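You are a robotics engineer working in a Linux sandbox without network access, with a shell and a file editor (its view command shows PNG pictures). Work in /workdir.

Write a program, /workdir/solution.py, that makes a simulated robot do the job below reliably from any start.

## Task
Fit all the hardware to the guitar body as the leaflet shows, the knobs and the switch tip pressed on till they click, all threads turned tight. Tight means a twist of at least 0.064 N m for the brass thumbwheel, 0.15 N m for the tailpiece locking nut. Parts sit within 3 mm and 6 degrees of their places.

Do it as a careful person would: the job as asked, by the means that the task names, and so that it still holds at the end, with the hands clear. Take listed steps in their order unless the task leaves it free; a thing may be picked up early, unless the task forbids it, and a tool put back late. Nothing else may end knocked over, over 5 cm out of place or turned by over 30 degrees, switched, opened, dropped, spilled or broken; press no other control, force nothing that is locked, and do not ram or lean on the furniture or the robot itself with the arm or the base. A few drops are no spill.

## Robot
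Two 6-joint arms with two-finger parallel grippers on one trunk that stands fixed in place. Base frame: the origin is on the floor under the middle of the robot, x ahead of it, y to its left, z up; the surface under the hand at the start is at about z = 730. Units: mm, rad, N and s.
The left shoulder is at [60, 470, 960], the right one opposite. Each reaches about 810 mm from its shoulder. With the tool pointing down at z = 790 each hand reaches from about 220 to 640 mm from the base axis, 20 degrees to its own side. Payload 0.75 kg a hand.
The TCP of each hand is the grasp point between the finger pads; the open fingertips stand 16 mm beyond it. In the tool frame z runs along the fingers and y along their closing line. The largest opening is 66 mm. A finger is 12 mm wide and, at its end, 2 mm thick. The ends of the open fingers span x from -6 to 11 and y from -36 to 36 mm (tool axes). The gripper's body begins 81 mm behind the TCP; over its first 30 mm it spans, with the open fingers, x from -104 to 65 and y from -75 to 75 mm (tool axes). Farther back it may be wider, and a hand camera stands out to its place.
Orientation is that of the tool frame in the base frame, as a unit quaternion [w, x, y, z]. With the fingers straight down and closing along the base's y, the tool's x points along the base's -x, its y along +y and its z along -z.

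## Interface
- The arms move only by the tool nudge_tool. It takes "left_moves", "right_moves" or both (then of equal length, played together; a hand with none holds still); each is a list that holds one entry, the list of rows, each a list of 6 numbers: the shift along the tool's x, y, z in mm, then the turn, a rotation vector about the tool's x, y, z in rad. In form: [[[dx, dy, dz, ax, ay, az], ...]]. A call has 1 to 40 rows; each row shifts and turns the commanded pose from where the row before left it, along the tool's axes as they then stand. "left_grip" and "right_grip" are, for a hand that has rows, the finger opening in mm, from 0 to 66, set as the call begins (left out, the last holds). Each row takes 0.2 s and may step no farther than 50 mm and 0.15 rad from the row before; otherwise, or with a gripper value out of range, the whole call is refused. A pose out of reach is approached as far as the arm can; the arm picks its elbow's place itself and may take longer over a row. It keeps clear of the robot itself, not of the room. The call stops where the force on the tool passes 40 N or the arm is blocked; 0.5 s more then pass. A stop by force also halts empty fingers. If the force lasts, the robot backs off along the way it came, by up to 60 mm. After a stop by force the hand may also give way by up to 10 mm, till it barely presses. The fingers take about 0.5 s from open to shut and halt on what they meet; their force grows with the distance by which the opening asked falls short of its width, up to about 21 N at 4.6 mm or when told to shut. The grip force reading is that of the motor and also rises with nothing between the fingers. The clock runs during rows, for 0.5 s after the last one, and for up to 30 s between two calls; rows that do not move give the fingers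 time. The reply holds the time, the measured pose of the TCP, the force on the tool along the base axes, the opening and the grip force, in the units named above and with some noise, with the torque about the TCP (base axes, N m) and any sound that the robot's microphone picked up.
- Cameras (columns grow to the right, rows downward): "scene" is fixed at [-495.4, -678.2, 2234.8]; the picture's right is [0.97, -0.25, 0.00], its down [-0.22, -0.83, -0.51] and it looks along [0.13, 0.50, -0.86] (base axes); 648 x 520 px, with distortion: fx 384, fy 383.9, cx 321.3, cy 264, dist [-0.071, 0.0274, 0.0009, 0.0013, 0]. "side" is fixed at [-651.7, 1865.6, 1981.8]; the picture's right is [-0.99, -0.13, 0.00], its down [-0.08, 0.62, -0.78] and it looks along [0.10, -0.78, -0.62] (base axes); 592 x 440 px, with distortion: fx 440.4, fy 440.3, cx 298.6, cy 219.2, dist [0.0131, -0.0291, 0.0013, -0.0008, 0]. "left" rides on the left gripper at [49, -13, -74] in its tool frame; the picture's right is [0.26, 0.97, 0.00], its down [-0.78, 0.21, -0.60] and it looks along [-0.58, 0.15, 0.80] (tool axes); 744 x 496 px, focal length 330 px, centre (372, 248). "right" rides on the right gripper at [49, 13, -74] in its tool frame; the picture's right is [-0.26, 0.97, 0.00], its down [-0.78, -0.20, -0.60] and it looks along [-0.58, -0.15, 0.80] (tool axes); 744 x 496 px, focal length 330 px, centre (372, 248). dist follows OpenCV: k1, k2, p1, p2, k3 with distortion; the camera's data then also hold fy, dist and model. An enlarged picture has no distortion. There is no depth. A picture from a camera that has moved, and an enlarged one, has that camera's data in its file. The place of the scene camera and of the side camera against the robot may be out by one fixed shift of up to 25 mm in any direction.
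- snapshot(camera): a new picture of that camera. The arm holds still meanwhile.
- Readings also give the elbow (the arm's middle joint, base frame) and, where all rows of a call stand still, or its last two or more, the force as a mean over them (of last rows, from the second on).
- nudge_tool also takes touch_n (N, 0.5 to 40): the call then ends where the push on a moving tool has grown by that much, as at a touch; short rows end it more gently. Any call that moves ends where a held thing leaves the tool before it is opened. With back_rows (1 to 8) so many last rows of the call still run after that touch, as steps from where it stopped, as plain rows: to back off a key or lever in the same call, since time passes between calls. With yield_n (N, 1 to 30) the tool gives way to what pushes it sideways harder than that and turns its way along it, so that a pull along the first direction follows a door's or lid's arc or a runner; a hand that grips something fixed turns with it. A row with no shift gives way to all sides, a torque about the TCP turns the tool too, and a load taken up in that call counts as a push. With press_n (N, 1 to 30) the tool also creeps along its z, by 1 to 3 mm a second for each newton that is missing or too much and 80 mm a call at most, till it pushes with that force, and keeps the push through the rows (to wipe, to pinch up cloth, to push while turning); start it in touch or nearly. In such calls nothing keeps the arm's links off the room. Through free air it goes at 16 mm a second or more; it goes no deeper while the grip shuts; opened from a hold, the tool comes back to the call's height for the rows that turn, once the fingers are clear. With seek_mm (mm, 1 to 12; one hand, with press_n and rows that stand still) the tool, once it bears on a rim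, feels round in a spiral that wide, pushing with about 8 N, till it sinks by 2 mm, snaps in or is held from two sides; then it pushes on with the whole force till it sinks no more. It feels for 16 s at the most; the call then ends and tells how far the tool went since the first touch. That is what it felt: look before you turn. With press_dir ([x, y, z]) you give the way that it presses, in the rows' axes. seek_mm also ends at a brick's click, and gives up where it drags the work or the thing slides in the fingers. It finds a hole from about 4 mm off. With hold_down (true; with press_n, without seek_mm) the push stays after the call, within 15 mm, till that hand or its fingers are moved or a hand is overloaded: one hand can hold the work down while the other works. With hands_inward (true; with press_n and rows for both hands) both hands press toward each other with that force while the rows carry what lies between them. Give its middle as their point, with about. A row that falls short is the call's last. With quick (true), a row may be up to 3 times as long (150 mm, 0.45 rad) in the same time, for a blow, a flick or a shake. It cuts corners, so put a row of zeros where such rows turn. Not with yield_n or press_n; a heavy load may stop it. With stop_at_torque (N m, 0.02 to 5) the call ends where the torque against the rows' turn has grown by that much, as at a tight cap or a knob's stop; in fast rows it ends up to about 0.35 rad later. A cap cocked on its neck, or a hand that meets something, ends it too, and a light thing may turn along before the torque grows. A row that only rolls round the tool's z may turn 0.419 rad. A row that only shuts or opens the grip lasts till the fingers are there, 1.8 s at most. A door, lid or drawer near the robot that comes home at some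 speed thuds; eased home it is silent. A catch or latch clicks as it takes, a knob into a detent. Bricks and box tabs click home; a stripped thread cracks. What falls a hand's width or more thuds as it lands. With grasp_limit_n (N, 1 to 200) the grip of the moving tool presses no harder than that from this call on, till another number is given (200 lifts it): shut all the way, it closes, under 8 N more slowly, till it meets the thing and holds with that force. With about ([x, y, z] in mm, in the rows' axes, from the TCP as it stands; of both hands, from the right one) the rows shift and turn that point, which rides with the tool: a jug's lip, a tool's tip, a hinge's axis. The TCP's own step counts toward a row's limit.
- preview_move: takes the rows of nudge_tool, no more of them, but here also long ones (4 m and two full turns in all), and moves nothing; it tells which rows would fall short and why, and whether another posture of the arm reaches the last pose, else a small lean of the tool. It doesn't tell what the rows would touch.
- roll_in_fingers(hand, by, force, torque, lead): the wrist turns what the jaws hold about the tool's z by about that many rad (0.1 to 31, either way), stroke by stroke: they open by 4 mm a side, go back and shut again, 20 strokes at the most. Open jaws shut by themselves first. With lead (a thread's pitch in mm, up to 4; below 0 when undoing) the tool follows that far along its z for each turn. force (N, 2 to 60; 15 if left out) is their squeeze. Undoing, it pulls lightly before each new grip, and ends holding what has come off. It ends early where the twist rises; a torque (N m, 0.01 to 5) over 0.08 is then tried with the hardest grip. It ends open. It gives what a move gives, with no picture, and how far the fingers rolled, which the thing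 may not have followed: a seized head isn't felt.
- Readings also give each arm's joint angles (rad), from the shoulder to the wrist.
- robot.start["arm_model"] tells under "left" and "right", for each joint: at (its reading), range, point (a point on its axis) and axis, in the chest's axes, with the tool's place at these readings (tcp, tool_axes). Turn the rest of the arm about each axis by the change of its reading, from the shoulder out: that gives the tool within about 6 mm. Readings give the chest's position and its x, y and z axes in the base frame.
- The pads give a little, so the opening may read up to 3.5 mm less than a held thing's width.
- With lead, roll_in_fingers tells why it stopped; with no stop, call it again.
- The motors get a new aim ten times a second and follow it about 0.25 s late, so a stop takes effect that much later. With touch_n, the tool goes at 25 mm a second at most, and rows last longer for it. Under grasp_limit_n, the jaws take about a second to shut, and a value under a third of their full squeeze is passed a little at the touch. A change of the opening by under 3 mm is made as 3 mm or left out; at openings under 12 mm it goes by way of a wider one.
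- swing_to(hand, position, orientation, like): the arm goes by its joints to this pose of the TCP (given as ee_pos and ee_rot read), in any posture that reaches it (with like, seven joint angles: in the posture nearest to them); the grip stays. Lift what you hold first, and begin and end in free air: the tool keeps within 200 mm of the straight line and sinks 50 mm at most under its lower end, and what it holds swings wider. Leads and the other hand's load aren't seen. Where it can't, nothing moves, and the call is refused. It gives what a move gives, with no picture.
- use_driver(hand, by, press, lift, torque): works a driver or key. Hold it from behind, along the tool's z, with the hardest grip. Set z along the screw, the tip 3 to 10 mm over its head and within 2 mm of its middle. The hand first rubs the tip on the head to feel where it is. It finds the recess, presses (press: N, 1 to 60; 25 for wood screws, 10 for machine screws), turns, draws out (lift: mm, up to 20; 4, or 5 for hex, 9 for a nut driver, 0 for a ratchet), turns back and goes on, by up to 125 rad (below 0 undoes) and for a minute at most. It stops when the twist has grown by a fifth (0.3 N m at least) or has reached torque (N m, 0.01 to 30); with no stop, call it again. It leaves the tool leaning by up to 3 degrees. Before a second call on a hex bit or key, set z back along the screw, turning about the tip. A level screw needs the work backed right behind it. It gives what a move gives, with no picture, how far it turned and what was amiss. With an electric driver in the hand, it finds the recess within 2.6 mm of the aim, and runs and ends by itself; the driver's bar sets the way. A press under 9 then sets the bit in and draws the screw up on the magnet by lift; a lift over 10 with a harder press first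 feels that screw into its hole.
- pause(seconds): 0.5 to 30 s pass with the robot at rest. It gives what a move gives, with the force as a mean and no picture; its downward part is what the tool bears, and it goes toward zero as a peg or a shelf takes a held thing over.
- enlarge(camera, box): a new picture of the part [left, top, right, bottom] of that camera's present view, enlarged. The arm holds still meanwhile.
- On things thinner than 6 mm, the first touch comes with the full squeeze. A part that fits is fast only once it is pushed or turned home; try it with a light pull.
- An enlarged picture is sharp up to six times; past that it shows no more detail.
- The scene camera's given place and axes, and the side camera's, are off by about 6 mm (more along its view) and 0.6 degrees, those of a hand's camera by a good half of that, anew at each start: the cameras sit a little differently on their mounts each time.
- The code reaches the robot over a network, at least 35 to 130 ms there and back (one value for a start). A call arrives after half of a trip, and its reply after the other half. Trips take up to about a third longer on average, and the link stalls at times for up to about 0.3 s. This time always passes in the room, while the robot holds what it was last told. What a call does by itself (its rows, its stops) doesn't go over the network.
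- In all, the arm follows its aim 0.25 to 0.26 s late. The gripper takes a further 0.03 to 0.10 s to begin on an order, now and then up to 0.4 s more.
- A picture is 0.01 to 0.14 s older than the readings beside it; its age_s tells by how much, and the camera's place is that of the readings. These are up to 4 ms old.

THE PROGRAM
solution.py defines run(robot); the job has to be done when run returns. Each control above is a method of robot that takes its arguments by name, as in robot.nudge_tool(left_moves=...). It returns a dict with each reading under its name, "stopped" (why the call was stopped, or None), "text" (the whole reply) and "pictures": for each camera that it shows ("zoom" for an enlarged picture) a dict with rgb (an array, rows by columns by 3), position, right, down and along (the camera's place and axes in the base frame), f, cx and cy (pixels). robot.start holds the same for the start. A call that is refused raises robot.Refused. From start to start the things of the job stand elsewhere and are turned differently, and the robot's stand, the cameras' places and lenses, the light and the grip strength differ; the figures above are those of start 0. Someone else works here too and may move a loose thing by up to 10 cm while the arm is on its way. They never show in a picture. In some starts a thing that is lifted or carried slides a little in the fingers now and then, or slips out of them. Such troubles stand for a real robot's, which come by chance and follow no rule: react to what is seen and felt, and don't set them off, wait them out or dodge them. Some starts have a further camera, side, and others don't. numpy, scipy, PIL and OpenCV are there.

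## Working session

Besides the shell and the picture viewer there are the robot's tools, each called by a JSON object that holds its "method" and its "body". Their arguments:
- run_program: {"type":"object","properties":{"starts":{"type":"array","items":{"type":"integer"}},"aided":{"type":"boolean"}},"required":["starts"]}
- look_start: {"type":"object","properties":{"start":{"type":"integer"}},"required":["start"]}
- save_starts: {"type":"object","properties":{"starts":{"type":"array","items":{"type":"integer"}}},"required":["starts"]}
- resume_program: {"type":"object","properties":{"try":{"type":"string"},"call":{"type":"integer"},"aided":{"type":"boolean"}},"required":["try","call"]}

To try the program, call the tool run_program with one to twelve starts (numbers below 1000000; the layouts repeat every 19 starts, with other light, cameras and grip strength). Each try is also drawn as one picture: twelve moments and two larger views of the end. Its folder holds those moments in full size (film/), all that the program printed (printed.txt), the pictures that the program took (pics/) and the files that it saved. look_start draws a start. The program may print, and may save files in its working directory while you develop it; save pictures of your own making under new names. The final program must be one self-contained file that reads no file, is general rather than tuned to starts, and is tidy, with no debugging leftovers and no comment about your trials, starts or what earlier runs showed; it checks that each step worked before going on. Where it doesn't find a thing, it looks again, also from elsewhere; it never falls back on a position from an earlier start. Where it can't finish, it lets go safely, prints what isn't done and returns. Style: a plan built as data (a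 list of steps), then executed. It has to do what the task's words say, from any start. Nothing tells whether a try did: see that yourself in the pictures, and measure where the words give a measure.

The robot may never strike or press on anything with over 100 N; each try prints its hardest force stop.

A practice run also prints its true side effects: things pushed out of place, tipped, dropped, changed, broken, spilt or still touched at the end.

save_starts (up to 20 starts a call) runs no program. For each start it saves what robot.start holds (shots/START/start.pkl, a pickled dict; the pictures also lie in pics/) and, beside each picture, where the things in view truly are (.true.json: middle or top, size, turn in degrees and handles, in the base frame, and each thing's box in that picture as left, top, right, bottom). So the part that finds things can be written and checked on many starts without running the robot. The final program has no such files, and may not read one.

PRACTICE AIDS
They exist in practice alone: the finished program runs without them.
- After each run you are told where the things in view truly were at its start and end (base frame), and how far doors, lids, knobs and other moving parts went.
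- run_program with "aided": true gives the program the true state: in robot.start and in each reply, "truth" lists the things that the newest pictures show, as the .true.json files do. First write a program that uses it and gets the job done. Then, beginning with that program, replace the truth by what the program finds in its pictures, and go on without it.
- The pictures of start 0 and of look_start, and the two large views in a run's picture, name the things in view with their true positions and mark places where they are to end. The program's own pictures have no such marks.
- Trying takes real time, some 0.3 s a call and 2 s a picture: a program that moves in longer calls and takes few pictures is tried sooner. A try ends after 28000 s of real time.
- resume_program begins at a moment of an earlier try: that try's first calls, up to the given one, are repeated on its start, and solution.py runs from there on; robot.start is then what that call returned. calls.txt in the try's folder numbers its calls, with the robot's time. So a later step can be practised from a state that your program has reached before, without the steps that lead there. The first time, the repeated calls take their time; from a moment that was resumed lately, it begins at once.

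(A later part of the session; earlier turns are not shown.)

```bash
cd /workdir; ls; ls src dev runs; wc -l src/* dev/*
```

```text
__pycache__
dev
old
pics
runs
shots
solution.py
src
start0
dev:
D2.pkl
G0.pkl
G1.pkl
M0.pkl
ba0.py
ba1.py
ba2.py
base0.py
boot.py
build.sh
c2.py
c3.py
c4.py
crops.py
devlog.py
dyn.py
finger.py
finger2.py
fl.py
gm2.py
gmodel.py
ke.py
kin0.py
lib.py
load.py
mech.py
mont.py
outline.txt
pdims.py
plot.py
rl.py
sid.py
sid2.py
state_R.pkl
state_pickup.pkl
state_shim.pkl
state_wheel1.pkl
state_wheel2.pkl
state_wheel3.pkl
truth.py
v8.pkl
x1.py
x2.py
x3.py
x4.py
x5.py

runs:
002_start1
003_start0
004_start0
005_start0
006_start6
007_start11
007_start15
008_start11
008_start12
009_start7
010_start7
011_start7
012_start7
013_start1
013_start7
014_start1
014_start7
015_start1
016_start1
017_start1
018_start1
019_start1
020_start1
020_start20

src:
a_geometry.py
b_edges.py
c_shapes.py
d_arm.py
e_bench.py
f_sight.py
g_travel.py
    104 src/a_geometry.py
    200 src/b_edges.py
    172 src/c_shapes.py
    289 src/d_arm.py
     87 src/e_bench.py
     72 src/f_sight.py
     78 src/g_travel.py
   2051 dev/D2.pkl
   2947 dev/G0.pkl
   3099 dev/G1.pkl
      0 dev/M0.pkl
     29 dev/ba0.py
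     40 dev/ba1.py
     46 dev/ba2.py
     32 dev/base0.py
     34 dev/boot.py
      5 dev/build.sh
      8 dev/c2.py
      9 dev/c3.py
     12 dev/c4.py
     29 dev/crops.py
     61 dev/devlog.py
     26 dev/dyn.py
     27 dev/finger.py
     51 dev/finger2.py
      7 dev/fl.py
     56 dev/gm2.py
    104 dev/gmodel.py
     25 dev/ke.py
     24 dev/kin0.py
     20 dev/lib.py
     24 dev/load.py
    108 dev/mech.py
     14 dev/mont.py
     15 dev/outline.txt
     46 dev/pdims.py
     18 dev/plot.py
      9 dev/rl.py
     21 dev/sid.py
     22 dev/sid2.py
     69 dev/state_R.pkl
     50 dev/state_pickup.pkl
     69 dev/state_shim.pkl
     59 dev/state_wheel1.pkl
     57 dev/state_wheel2.pkl
     60 dev/state_wheel3.pkl
     12 dev/truth.py
      0 dev/v8.pkl
     51 dev/x1.py
     20 dev/x2.py
     16 dev/x3.py
     13 dev/x4.py
     28 dev/x5.py
  10525 total
```

```bash
cd /workdir; cat src/a_geometry.py src/b_edges.py src/c_shapes.py
```

```text
from contextlib import suppress
from dataclasses import dataclass, field
from itertools import product

import cv2
import numpy as np
from scipy.interpolate import CubicSpline
from scipy.spatial.transform import Rotation


class Trouble(Exception):
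    """A step didn't work out."""


# ----------------------------------------------------------------------------
# Geometry. A pose is a 4 x 4 matrix; lengths are in mm, angles in rad.
# ----------------------------------------------------------------------------
EX, EY, EZ = np.eye(3)
DEG = np.pi / 180


def unit(v):
    v = np.asarray(v, float)
    return v / np.maximum(np.linalg.norm(v, axis=-1, keepdims=True), 1e-12)


def norm(v):
    return float(np.linalg.norm(v))


def cross(a, b):
    a, b = np.asarray(a), np.asarray(b)
    return np.stack([a[..., 1] * b[..., 2] - a[..., 2] * b[..., 1],
                     a[..., 2] * b[..., 0] - a[..., 0] * b[..., 2],
                     a[..., 0] * b[..., 1] - a[..., 1] * b[..., 0]], axis=-1)


def rot(vector):
    return cv2.Rodrigues(np.array(vector, float))[0]


def rotvec(R):
    skew = 0.5 * np.array([R[2, 1] - R[1, 2], R[0, 2] - R[2, 0], R[1, 0] - R[0, 1]])
    sine, cosine = norm(skew), 0.5 * (np.trace(R) - 1)
    if cosine < -0.9:
        return Rotation.from_matrix(R).as_rotvec()
    return skew * (np.arctan2(sine, cosine) / sine if sine > 1e-9 else 1.0)


def pose(p=(0, 0, 0), R=None):
    T = np.eye(4)
    T[:3, 3] = p
    if R is not None:
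        T[:3, :3] = R
    return T


def inverse(T):
    return pose(-T[:3, :3].T @ T[:3, 3], T[:3, :3].T)


def apply(T, points):
    return np.asarray(points, float) @ T[:3, :3].T + T[:3, 3]


def shifted(T, by):
    return pose(T[:3, 3] + by, T[:3, :3])


def turned(T, vector, about):
    R = rot(vector)
    return pose(about + R @ (T[:3, 3] - about), R @ T[:3, :3])


def gap(A, B):
    """The shift and the turn that lead from pose A to pose B."""
    return np.r_[B[:3, 3] - A[:3, 3], rotvec(B[:3, :3] @ A[:3, :3].T)]


def blend(A, B, share):
    step = gap(A, B) * share
    return pose(A[:3, 3] + step[:3], rot(step[3:]) @ A[:3, :3])


def turn_onto(a, b):
    """The least turn that lays direction a onto direction b."""
    axis = cross(a, b)
    if norm(axis) < 1e-9 and a @ b < 0:
        return np.pi * unit(cross(a, EX if abs(a[0]) < 0.9 else EY))
    return unit(axis) * np.arctan2(norm(axis), a @ b)


def angle(a, b):
    return float(np.arccos(np.clip(unit(a) @ unit(b), -1, 1)))


def wrap(a, period=2 * np.pi):
    return (a + period / 2) % period - period / 2


def heading(a):
    return np.stack([np.cos(a), np.sin(a), np.zeros_like(a)], axis=-1)


# ----------------------------------------------------------------------------
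# Pictures, and fitting the edges of a known shape to them.
# ----------------------------------------------------------------------------
ANY = np.zeros(3)
LIGHT = np.array([0.58, 0.58, 0.58])
BLUE = np.array([-0.45, -0.25, 0.95])
TEAL = np.array([-1.0, 0.3, 0.5])
WOOD = np.array([0.7, 0.6, -0.4])


class View:
    """One picture, with the pose T of its camera and a mask of what is hidden."""

    def __init__(self, picture, T):
        self.rgb = np.ascontiguousarray(picture["rgb"])
        self.image = cv2.GaussianBlur(self.rgb.astype(np.float32), (0, 0), 0.7)
        self.f = picture["f"]
        self.centre = np.array([picture["cx"], picture["cy"]]) - 0.5
        self.T = T
        self.hidden = np.zeros(self.rgb.shape[:2], np.uint8)

    def project(self, points):
        c = (np.asarray(points, float) - self.T[:3, 3]) @ self.T[:3, :3]
        return self.f * c[..., :2] / np.maximum(c[..., 2:], 1.0) + self.centre

    def depth(self, points):
        return (np.asarray(points, float) - self.T[:3, 3]) @ self.T[:3, 2]

    def ray(self, uv):
        d = (np.asarray(uv, float) - self.centre) / self.f
        return np.concatenate([d, np.ones_like(d[..., :1])], axis=-1) @ self.T[:3, :3].T

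    def on_level(self, uv, z):
        ray = self.ray(uv)
        return self.T[:3, 3] + ray * (z - self.T[2, 3]) / np.minimum(ray[..., 2:], -1e-3)

    def sample(self, uv, image=None):
        uv = np.asarray(uv, np.float32)
        return cv2.remap(self.image if image is None else image, uv[..., 0], uv[..., 1],
                         cv2.INTER_LINEAR, borderMode=cv2.BORDER_REPLICATE)

    def sees(self, uv, mask=None, border=3):
        mask = self.hidden if mask is None else mask
        rows, cols = mask.shape
        u, v = np.round(np.clip(uv, -1e4, 1e4)).astype(int).T
        inside = (u >= border) & (v >= border) & (u < cols - border) & (v < rows - border)
        return inside & (mask[np.clip(v, 0, rows - 1), np.clip(u, 0, cols - 1)] == 0)

    def mask(self, solids, grow=0, base=None):
        """Marks the pixels that convex solids, given by their corners, cover."""
        mask = np.zeros_like(self.hidden) if base is None else base.copy()
        for corners in solids:
            ahead = corners[self.depth(corners) > 5]
            if len(ahead) >= 3:
                hull = cv2.convexHull(np.clip(self.project(ahead), -2e4, 2e4).round().astype(np.int32))
                cv2.fillConvexPoly(mask, hull, 1)
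                if grow:
                    cv2.polylines(mask, [hull], True, 1, 2 * int(grow))
        return mask


def edges(points, tangents, sides, colour=ANY, weight=1.0):
    """Edge samples, one a row. `sides` point to where the picture has more of `colour`."""
    points = np.asarray(points, float).reshape(-1, 3)
    columns = [np.broadcast_to(c, points.shape) for c in (points, tangents, sides, colour)]
    return np.hstack(columns + [np.full((len(points), 1), weight)])


def line(a, b, side, colour=ANY, step=2.0, weight=1.0, count=None):
    a, b = np.array(a, float), np.array(b, float)
    n = count or max(2, int(norm(b - a) / step))
    return edges(a + np.outer((np.arange(n) + 0.5) / n, b - a), unit(b - a), side, colour, weight)


def circle(centre, radius, colour=ANY, count=24, weight=1.0):
    out = heading((np.arange(count) + 0.5) * 2 * np.pi / count)
    return edges(np.array(centre) + radius * out, cross(EZ, out), -out, colour, weight)


def flanks(centre, radius, low, high, eye, colour=ANY, count=6, weight=1.0):
    """The two lines along which an upright cylinder is seen against its background."""
    to_eye = eye[:2] - centre[:2]
    spread = np.arccos(min(radius / max(norm(to_eye), 1e-6), 1.0))
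    found = []
    for sign in (1, -1):
        out = heading(np.arctan2(to_eye[1], to_eye[0]) + sign * spread)
        foot = np.r_[centre[:2], 0] + radius * out
        found.append(line(foot + low * EZ, foot + high * EZ, -out, colour, weight=weight, count=count))
    return np.vstack(found)


def moved(E, T):
    R = T[:3, :3].T
    return np.hstack([E[:, :3] @ R + T[:3, 3], E[:, 3:6] @ R, E[:, 6:9] @ R, E[:, 9:]])


def in_picture(view, E):
    """Where edge samples lie in a view, and their normals there."""
    uv = view.project(E[:, :3])
    along = unit(view.project(E[:, :3] + 0.1 * E[:, 3:6]) - uv)
    normal = np.c_[along[:, 1], -along[:, 0]]
    side = view.project(E[:, :3] + 0.1 * E[:, 6:9]) - uv
    return uv, normal * np.where((side * normal).sum(1) < 0, -1.0, 1.0)[:, None]


def strength(slope, colour):
    """How much a change of colour looks like the expected edge."""
    size = np.linalg.norm(slope, axis=-1)
    signed = (slope * colour).sum(-1)
    return np.where(colour.any(-1), np.clip(1.5 * signed, 0, size), size)


def find_edges(view, E, reach, mask=None):
    """Searches across each sample. Gives which were seen, their pixels, normals, offsets, contrasts."""
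    uv, normal = in_picture(view, E)
    index = np.flatnonzero(view.sees(uv, mask) & (view.depth(E[:, :3]) > 20))
    uv, normal = uv[index], normal[index]
    if not len(index):
        return index, uv, normal, np.zeros(0), np.zeros(0)
    half = int(np.ceil(reach)) + 2
    steps = np.arange(-half, half + 1.0)
    across = uv[:, None] + steps[None, :, None] * normal[:, None]
    along = np.c_[-normal[:, 1], normal[:, 0]][:, None]
    profile = sum(view.sample(across + k * along) for k in (-1.5, 0, 1.5)) / 3
    score = strength(profile[:, 2:] - profile[:, :-2], E[index, None, 9:12])
    peak = (score[:, 1:-1] >= score[:, 2:]) & (score[:, 1:-1] > score[:, :-2])
    clear = view.sees(across[:, 2:-2].reshape(-1, 2), mask).reshape(len(index), -1)
    merit = np.sqrt(score[:, 1:-1]) * peak * clear * np.exp(-0.5 * (steps[2:-2] / reach) ** 2)
    best = merit.argmax(1) + 1
    rows = np.arange(len(index))
    a, b, c = score[rows, best - 1], score[rows, best], score[rows, best + 1]
    offset = steps[best + 1] + np.clip(0.5 * (a - c) / np.minimum(a - 2 * b + c, -1e-6), -0.5, 0.5)
    return index, uv, normal, offset, b * (merit[rows, best - 1] > 0)


@dataclass
class Fit:
    T: np.ndarray
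    support: float      # share of the samples in view that lie on an edge
    count: int          # samples that lie on an edge
    seen: float         # share of all samples that are in view
    cov: np.ndarray     # of the shift of `about` and the turn


def fit_edges(views, shape, T, spread, reaches, masks=None, about=None, mean=None, noise=1.2):
    """Moves pose T till shape(eye) lies on the views' edges.

    `spread` is the prior about pose `mean`: six deviations, or an information matrix.
    `reaches` are the search distances in pixels of the rounds, coarse to fine."""
    masks = masks or [None] * len(views)
    mean = T if mean is None else mean
    local = np.zeros(3) if about is None else apply(inverse(T), about)
    prior = np.diag(np.array(spread, float) ** -2) if np.ndim(spread) == 1 else spread
    information, good, total, full = prior, 0, 0, 1
    for reach in reaches:
        found, total, full = [], 0, 0
        for view, mask in zip(views, masks):
            E = shape(apply(inverse(T), view.T[:3, 3]))
            index, uv, normal, offset, contrast = find_edges(view, moved(E, T), reach, mask)
            trust = E[index, 12] * np.clip((contrast - 3) / 12, 0, 1)
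            found.append((view, E[index, :3], uv + offset[:, None] * normal, normal, trust))
            total, full = total + len(index), full + len(E)
        for cutoff in (1.6 * reach, reach, max(0.7 * reach, 1.5)):
            centre = apply(T, local)
            information, good = prior.copy(), 0
            pull = prior @ np.r_[apply(mean, local) - centre, rotvec(mean[:3, :3] @ T[:3, :3].T)]
            for view, points, target, normal, trust in found:
                P = apply(T, points)
                uv = view.project(P)
                error = ((target - uv) * normal).sum(1)
                in_camera = np.c_[normal * view.f, -((uv - view.centre) * normal).sum(1)]
                push = in_camera @ view.T[:3, :3].T / np.maximum(view.depth(P), 1)[:, None]
                J = np.c_[push, cross(P - centre, push)]
                w = trust * np.clip(1 - (error / cutoff) ** 2, 0, 1) ** 2 / max(noise, 0.6 * reach) ** 2
                information += J.T @ (J * w[:, None])
                pull += J.T @ (w * error)
                good += int(((abs(error) < 1.3) & (trust > 0.2)).sum())
            step = np.linalg.solve(information, pull)
            T = shifted(turned(T, step[3:], centre), step[:3])
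    return Fit(T, good / max(total, 1), good, total / max(full, 1), np.linalg.inv(information))


def best_shift(view, E, reach, mask=None):
    """The shift in pixels that lays the samples best on edges, and how well they lie then."""
    uv, normal = in_picture(view, E)
    keep = view.sees(uv, mask)
    if keep.sum() < 6:
        return np.zeros(2), 0.0
    thin = max(1, int(keep.sum()) // 120)
    uv, normal, E = uv[keep][::thin], normal[keep][::thin], E[keep][::thin]
    stride = max(1.0, reach / 12)
    ticks = np.arange(-reach, reach + 0.1, stride)
    shifts = np.array(list(product(ticks, ticks)))
    at = uv[None] + shifts[:, None]
    slope = view.sample(at + stride * normal) - view.sample(at - stride * normal)
    score = np.minimum(strength(slope, E[None, :, 9:12]), 30) @ E[:, 12] / (30 * E[:, 12].sum())
    best = int((score * (1 - 0.15 * (shifts ** 2).sum(1) / reach ** 2)).argmax())
    return shifts[best], float(score[best])


# ----------------------------------------------------------------------------
# What the things look like. The work frame has its origin on the job board under the
# guitar's middle, y from the neck to the tail and z up. A part's frame has its origin in
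# the middle of its underside and x along its length.
# ----------------------------------------------------------------------------
TABLE, TOP, FLOOR = -9.0, 42.0, 26.0    # heights: bench, guitar top, cavity floor
BOARD = (-170, 160, -370, 370)
CAVITIES = [(0, 0), (0, -90)]
POSTS = [(-37, 48), (37, 48)]
STUDS = [(-41, 102), (41, 102)]
VOLUME_POTS = [(-92, 32), (-126, 72)]
TONE_POTS = [(-88, 96), (-108, 142)]
SWITCH = (88, -134)
BINDING = np.array([
    (-29.0, -185.9), (-33.1, -177.7), (-33.5, -167.0), (-34.2, -154.9), (-36.9, -144.9),
    (-41.9, -137.5), (-49.7, -134.4), (-57.7, -135.7), (-65.1, -140.0), (-71.2, -147.6),
    (-75.9, -156.4), (-81.0, -163.0), (-88.8, -165.5), (-96.9, -164.1), (-104.7, -159.8),
    (-111.2, -151.9), (-115.3, -140.6), (-117.4, -126.9), (-117.5, -110.5), (-114.7, -92.4),
    (-109.1, -74.5), (-104.1, -58.9), (-102.0, -45.6), (-103.2, -32.5), (-107.3, -19.1),
    (-115.4, -3.1), (-129.4, 18.2), (-139.7, 35.5), (-146.4, 52.6), (-150.1, 70.1),
    (-151.4, 87.1), (-150.6, 104.4), (-147.3, 122.0), (-142.0, 137.7), (-134.5, 151.5),
    (-124.6, 163.3), (-112.3, 173.2), (-98.2, 181.1), (-83.4, 187.0), (-66.0, 191.9),
    (-41.4, 196.1), (-16.3, 197.8), (12.4, 197.8), (37.6, 196.0), (62.6, 191.5), (80.4, 186.1),
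    (94.8, 180.0), (108.5, 172.2), (120.7, 162.7), (130.8, 151.8), (138.9, 139.0), (145.0, 124.1),
    (149.0, 107.0), (150.8, 89.7), (150.7, 72.8), (148.5, 55.0), (143.5, 37.0), (135.0, 18.9),
    (121.0, -2.3), (111.2, -18.2), (105.9, -30.9), (103.2, -43.7), (102.8, -60.2), (109.2, -84.8),
    (119.9, -110.0), (124.9, -131.6), (124.6, -150.0), (121.6, -165.3), (116.8, -178.7),
    (110.5, -189.2), (102.8, -195.8), (93.6, -198.6), (84.4, -197.6), (77.2, -193.6),
    (72.7, -186.6), (69.8, -177.6), (66.3, -168.4), (59.9, -161.9), (52.4, -160.2),
    (44.6, -161.4), (38.8, -166.4), (35.9, -173.4), (33.5, -182.3), (27.9, -189.4)])


def rounded_box(length, width, corner, step=2.5):
    """Points round a rectangle with rounded corners, in order, and their outward normals."""
    points, normals = [], []
    inner = np.array([length / 2 - corner, width / 2 - corner, 0])
    count = int(np.clip(np.ceil(corner * 2.5 / step), 2, 12))
    for quarter in range(4):
        out = heading((quarter + (np.arange(count) + 0.5) / count) * np.pi / 2)
        side = heading(np.array((quarter + 1) * np.pi / 2)).round()
        start, end = np.sign(out[0]) * inner, np.sign(side + cross(EZ, side)) * inner
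        n = int(norm(end - start) / step)
        points += [start + corner * out, start + corner * side + np.outer((np.arange(n) + 0.5) / max(n, 1), end - start)]
        normals += [out, np.tile(side, (n, 1))]
    return np.vstack(points), np.vstack(normals)


def rim(length, width, corner, at, colour=ANY, step=2.5):
    points, normals = rounded_box(length, width, corner, step)
    return edges(points + at, cross(EZ, normals), -normals, colour)


def spot(radius, at, colour=-LIGHT, count=12):
    return circle(at, radius, colour, count)


class Kind:
    """A kind of part: a prism with rounded corners, and the marks on its two faces."""

    def __init__(self, name, size, corner=None, chamfer=0.0, crown=0.0, marks=(), under=()):
        self.name = name
        self.length, self.width, self.height = size
        self.round = corner is None
        self.chamfer, self.crown = chamfer, crown
        corner = self.width / 2 if self.round else corner
        step = min(2.5, self.width / 12)
        self.points, self.normals = rounded_box(self.length, self.width, corner, step)
        self.ring = rim(self.length, self.width, corner, (0, 0, 0), step=step)
        self.marks = np.vstack([np.zeros((0, 13)), *marks])
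        self.under = np.vstack([np.zeros((0, 13)), *under])
        self.middle = EZ * self.height / 2
        self.corners = np.vstack([self.points, self.points + EZ * (self.height + crown)])

    def edges(self, eye):
        """The edges that are seen from a point given in the part's frame."""
        sight = unit(eye - self.middle - self.points)
        facing = (sight * self.normals).sum(1)
        above, below = eye[2] > self.height + 3, eye[2] < -3
        foot, shoulder, top = self.ring.copy(), self.ring.copy(), self.ring.copy()
        shoulder[:, 2] = self.height - 1.2 * self.chamfer
        top[:, :3] += self.height * EZ - self.chamfer * self.normals
        slope_seen = facing + 0.85 * sight[:, 2] > 0.15
        found = [foot[(facing > 0.05) | below], top[slope_seen | above]]
        if self.chamfer:
            found.append(shoulder[(facing > 0.05) | slope_seen])
        for k in np.flatnonzero((facing > 0) != np.roll(facing > 0, 1)):
            k = k if abs(facing[k]) < abs(facing[k - 1]) else k - 1
            if abs(sight[k, 2]) < 0.93:
                found.append(line(foot[k, :3], shoulder[k, :3], -self.normals[k], step=1.2))
        return np.vstack(found + [self.marks] * int(above) + [self.under] * int(below))


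PAIR = (-1, 1)
SIX = np.arange(6) - 2.5
WHEEL = Kind("thumbwheel", (19.8, 19.8, 6), chamfer=0.9,
             marks=[spot(2.7, (0, 0, 6), count=16)], under=[spot(2.7, (0, 0, 0), count=16)])
NUT = Kind("locking nut", (17.9, 17.9, 12), chamfer=0.9, under=[spot(3.2, (0, 0, 0), count=16)])
KNOB = Kind("knob", (24.1, 24.1, 14), chamfer=1.0, under=[spot(3.2, (0, 0, 0), count=16)])
TIP = Kind("switch tip", (11, 11, 15), chamfer=1.0, under=[spot(2.0, (0, 0, 0))])
BRIDGE = Kind("bridge", (88.1, 14.15, 9), 7, crown=4,
              marks=[spot(2.8, (37 * s, 0, 9), count=16) for s in PAIR]
              + [rim(7.7, 8.2, 1, (10.25 * k, 0, 12.1), -BLUE, 3.0) for k in SIX])
TAILPIECE = Kind("tailpiece", (101.1, 19.2, 12), 9.55, crown=4,
                 marks=[spot(3.3, (41 * s, 0, 12), count=20) for s in PAIR])
SHIM = Kind("shim", (68.5, 36.5, 7.5), 0.3)
PICKUP = Kind("pickup", (70.1, 38.1, 19.5), 3.2, crown=0.7,
              marks=[spot(2.27, (10 * k, 9 * s, 20.4), count=8) for k in SIX for s in PAIR])
SURROUND = Kind("surround", (90.1, 46.1, 8), 3.2,
                marks=[rim(71, 39, 2.2, (0, 0, 8), -LIGHT)]
                + [spot(1.45, (40.5 * s, 18 * t, 8), count=6) for s in PAIR for t in PAIR])


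def binding(count):
    """Points along the middle of the guitar's white edge, and their outward normals."""
    run = np.r_[0, np.cumsum(np.linalg.norm(np.diff(BINDING, axis=0), axis=1))]
    curve, at = CubicSpline(run, BINDING), np.linspace(2, run[-1] - 2, count)
    return np.c_[curve(at), np.full(count, TOP)], cross(EZ, np.c_[unit(curve(at, 1)), np.zeros(count)])


def guitar_edges():
    points, out = binding(330)
    x0, x1, y0, y1 = BOARD
    found = [edges(points + s * 1.08 * out, cross(out, EZ), -s * out, LIGHT) for s in PAIR]
    found.append(rim(x1 - x0, y1 - y0, 8, ((x0 + x1) / 2, (y0 + y1) / 2, 0), TEAL, 5.0))
    found += [rim(71.85, 39.85, 2, (*xy, TOP), -WOOD) for xy in CAVITIES]
    found += [circle((*xy, TOP + 1.6), 6.1, BLUE) for xy in POSTS]
    found += [circle((*xy, TOP + 3.1), 7.1, BLUE) for xy in STUDS]
    found.append(circle((*SWITCH, TOP + 1), 16.05, LIGHT, 40))
    for xy, out in product(VOLUME_POTS + TONE_POTS, heading(np.arange(6) * np.pi / 3 + np.pi / 2)):
        middle, along = np.r_[xy, TOP + 2.65] + 5.8 * out, 2.5 * cross(EZ, out)
        found.append(line(middle - along, middle + along, -out, BLUE, count=3))
    return np.vstack(found)


GUITAR_EDGES = guitar_edges()

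# The fingers, in the tool's frame.
PAD_X, FINGER_END = 3.5, 16.0


def finger_edges(opening):
    found = []
    for s in PAIR:
        near = np.array([PAD_X + 4.88, s * (opening / 2 + 1.8), FINGER_END])
        far = np.array([PAD_X - 4.88, s * (opening / 2 - 0.1), FINGER_END])
        up_near, up_far = np.array([0.196, s * 0.443, -1]), np.array([-0.366, s * 0.101, -1])
        found += [line(far + EX, far + 8.8 * EX, (0, -s, 0.3), LIGHT, count=12),
                  line(far + 2 * up_far, far + 50 * up_far, (0, -s, 0), LIGHT, count=30),
                  line(near + 3 * up_near, near + 30 * up_near, (1, 0, 0.3), LIGHT, count=20)]
    return np.vstack(found)


def finger_solids(opening):
    blade = [(-4.9, 0, 16), (4.9, 0, 16), (-4.9, 1.9, 16), (4.9, 1.9, 16), (15, 5, -35), (15, 24.6, -35),
             (-23.5, 5, -35), (-23.5, 24, -35), (-33.5, 7.5, -62), (17.5, 7.5, -62)]
    root = [(x, y, z) for x, z in ((-32, -62), (-2, -35), (18, -35), (23, -40), (25, -48), (25, -66))
            for y in (4, 28)]
    return [(np.array(solid) + (PAD_X, opening / 2, 0)) * (1, s, 1) for solid in (blade, root) for s in PAIR]


def finger_points(opening):
    """Points on the fingers' skin, for keeping them off things."""
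    return np.array([(PAD_X + x, s * (opening / 2 + y), FINGER_END - up)
                     for up in (0, 3, 7, 12, 19, 28, 40, 55) for s in PAIR
                     for x in (-5 - 0.37 * up, 0, 5 + 0.2 * up) for y in (0.1 * up, 2 + 0.44 * up)])


BODY_POINTS = np.array(list(product(np.linspace(-104, 65, 9), np.linspace(-75, 75, 7), (-81.0,)))
                       + list(product((-104, 65), np.linspace(-75, 75, 7), (-111.0,)))
                       + list(product((-70, 70), (-60, 0, 60), (-160.0, -220.0))))
```

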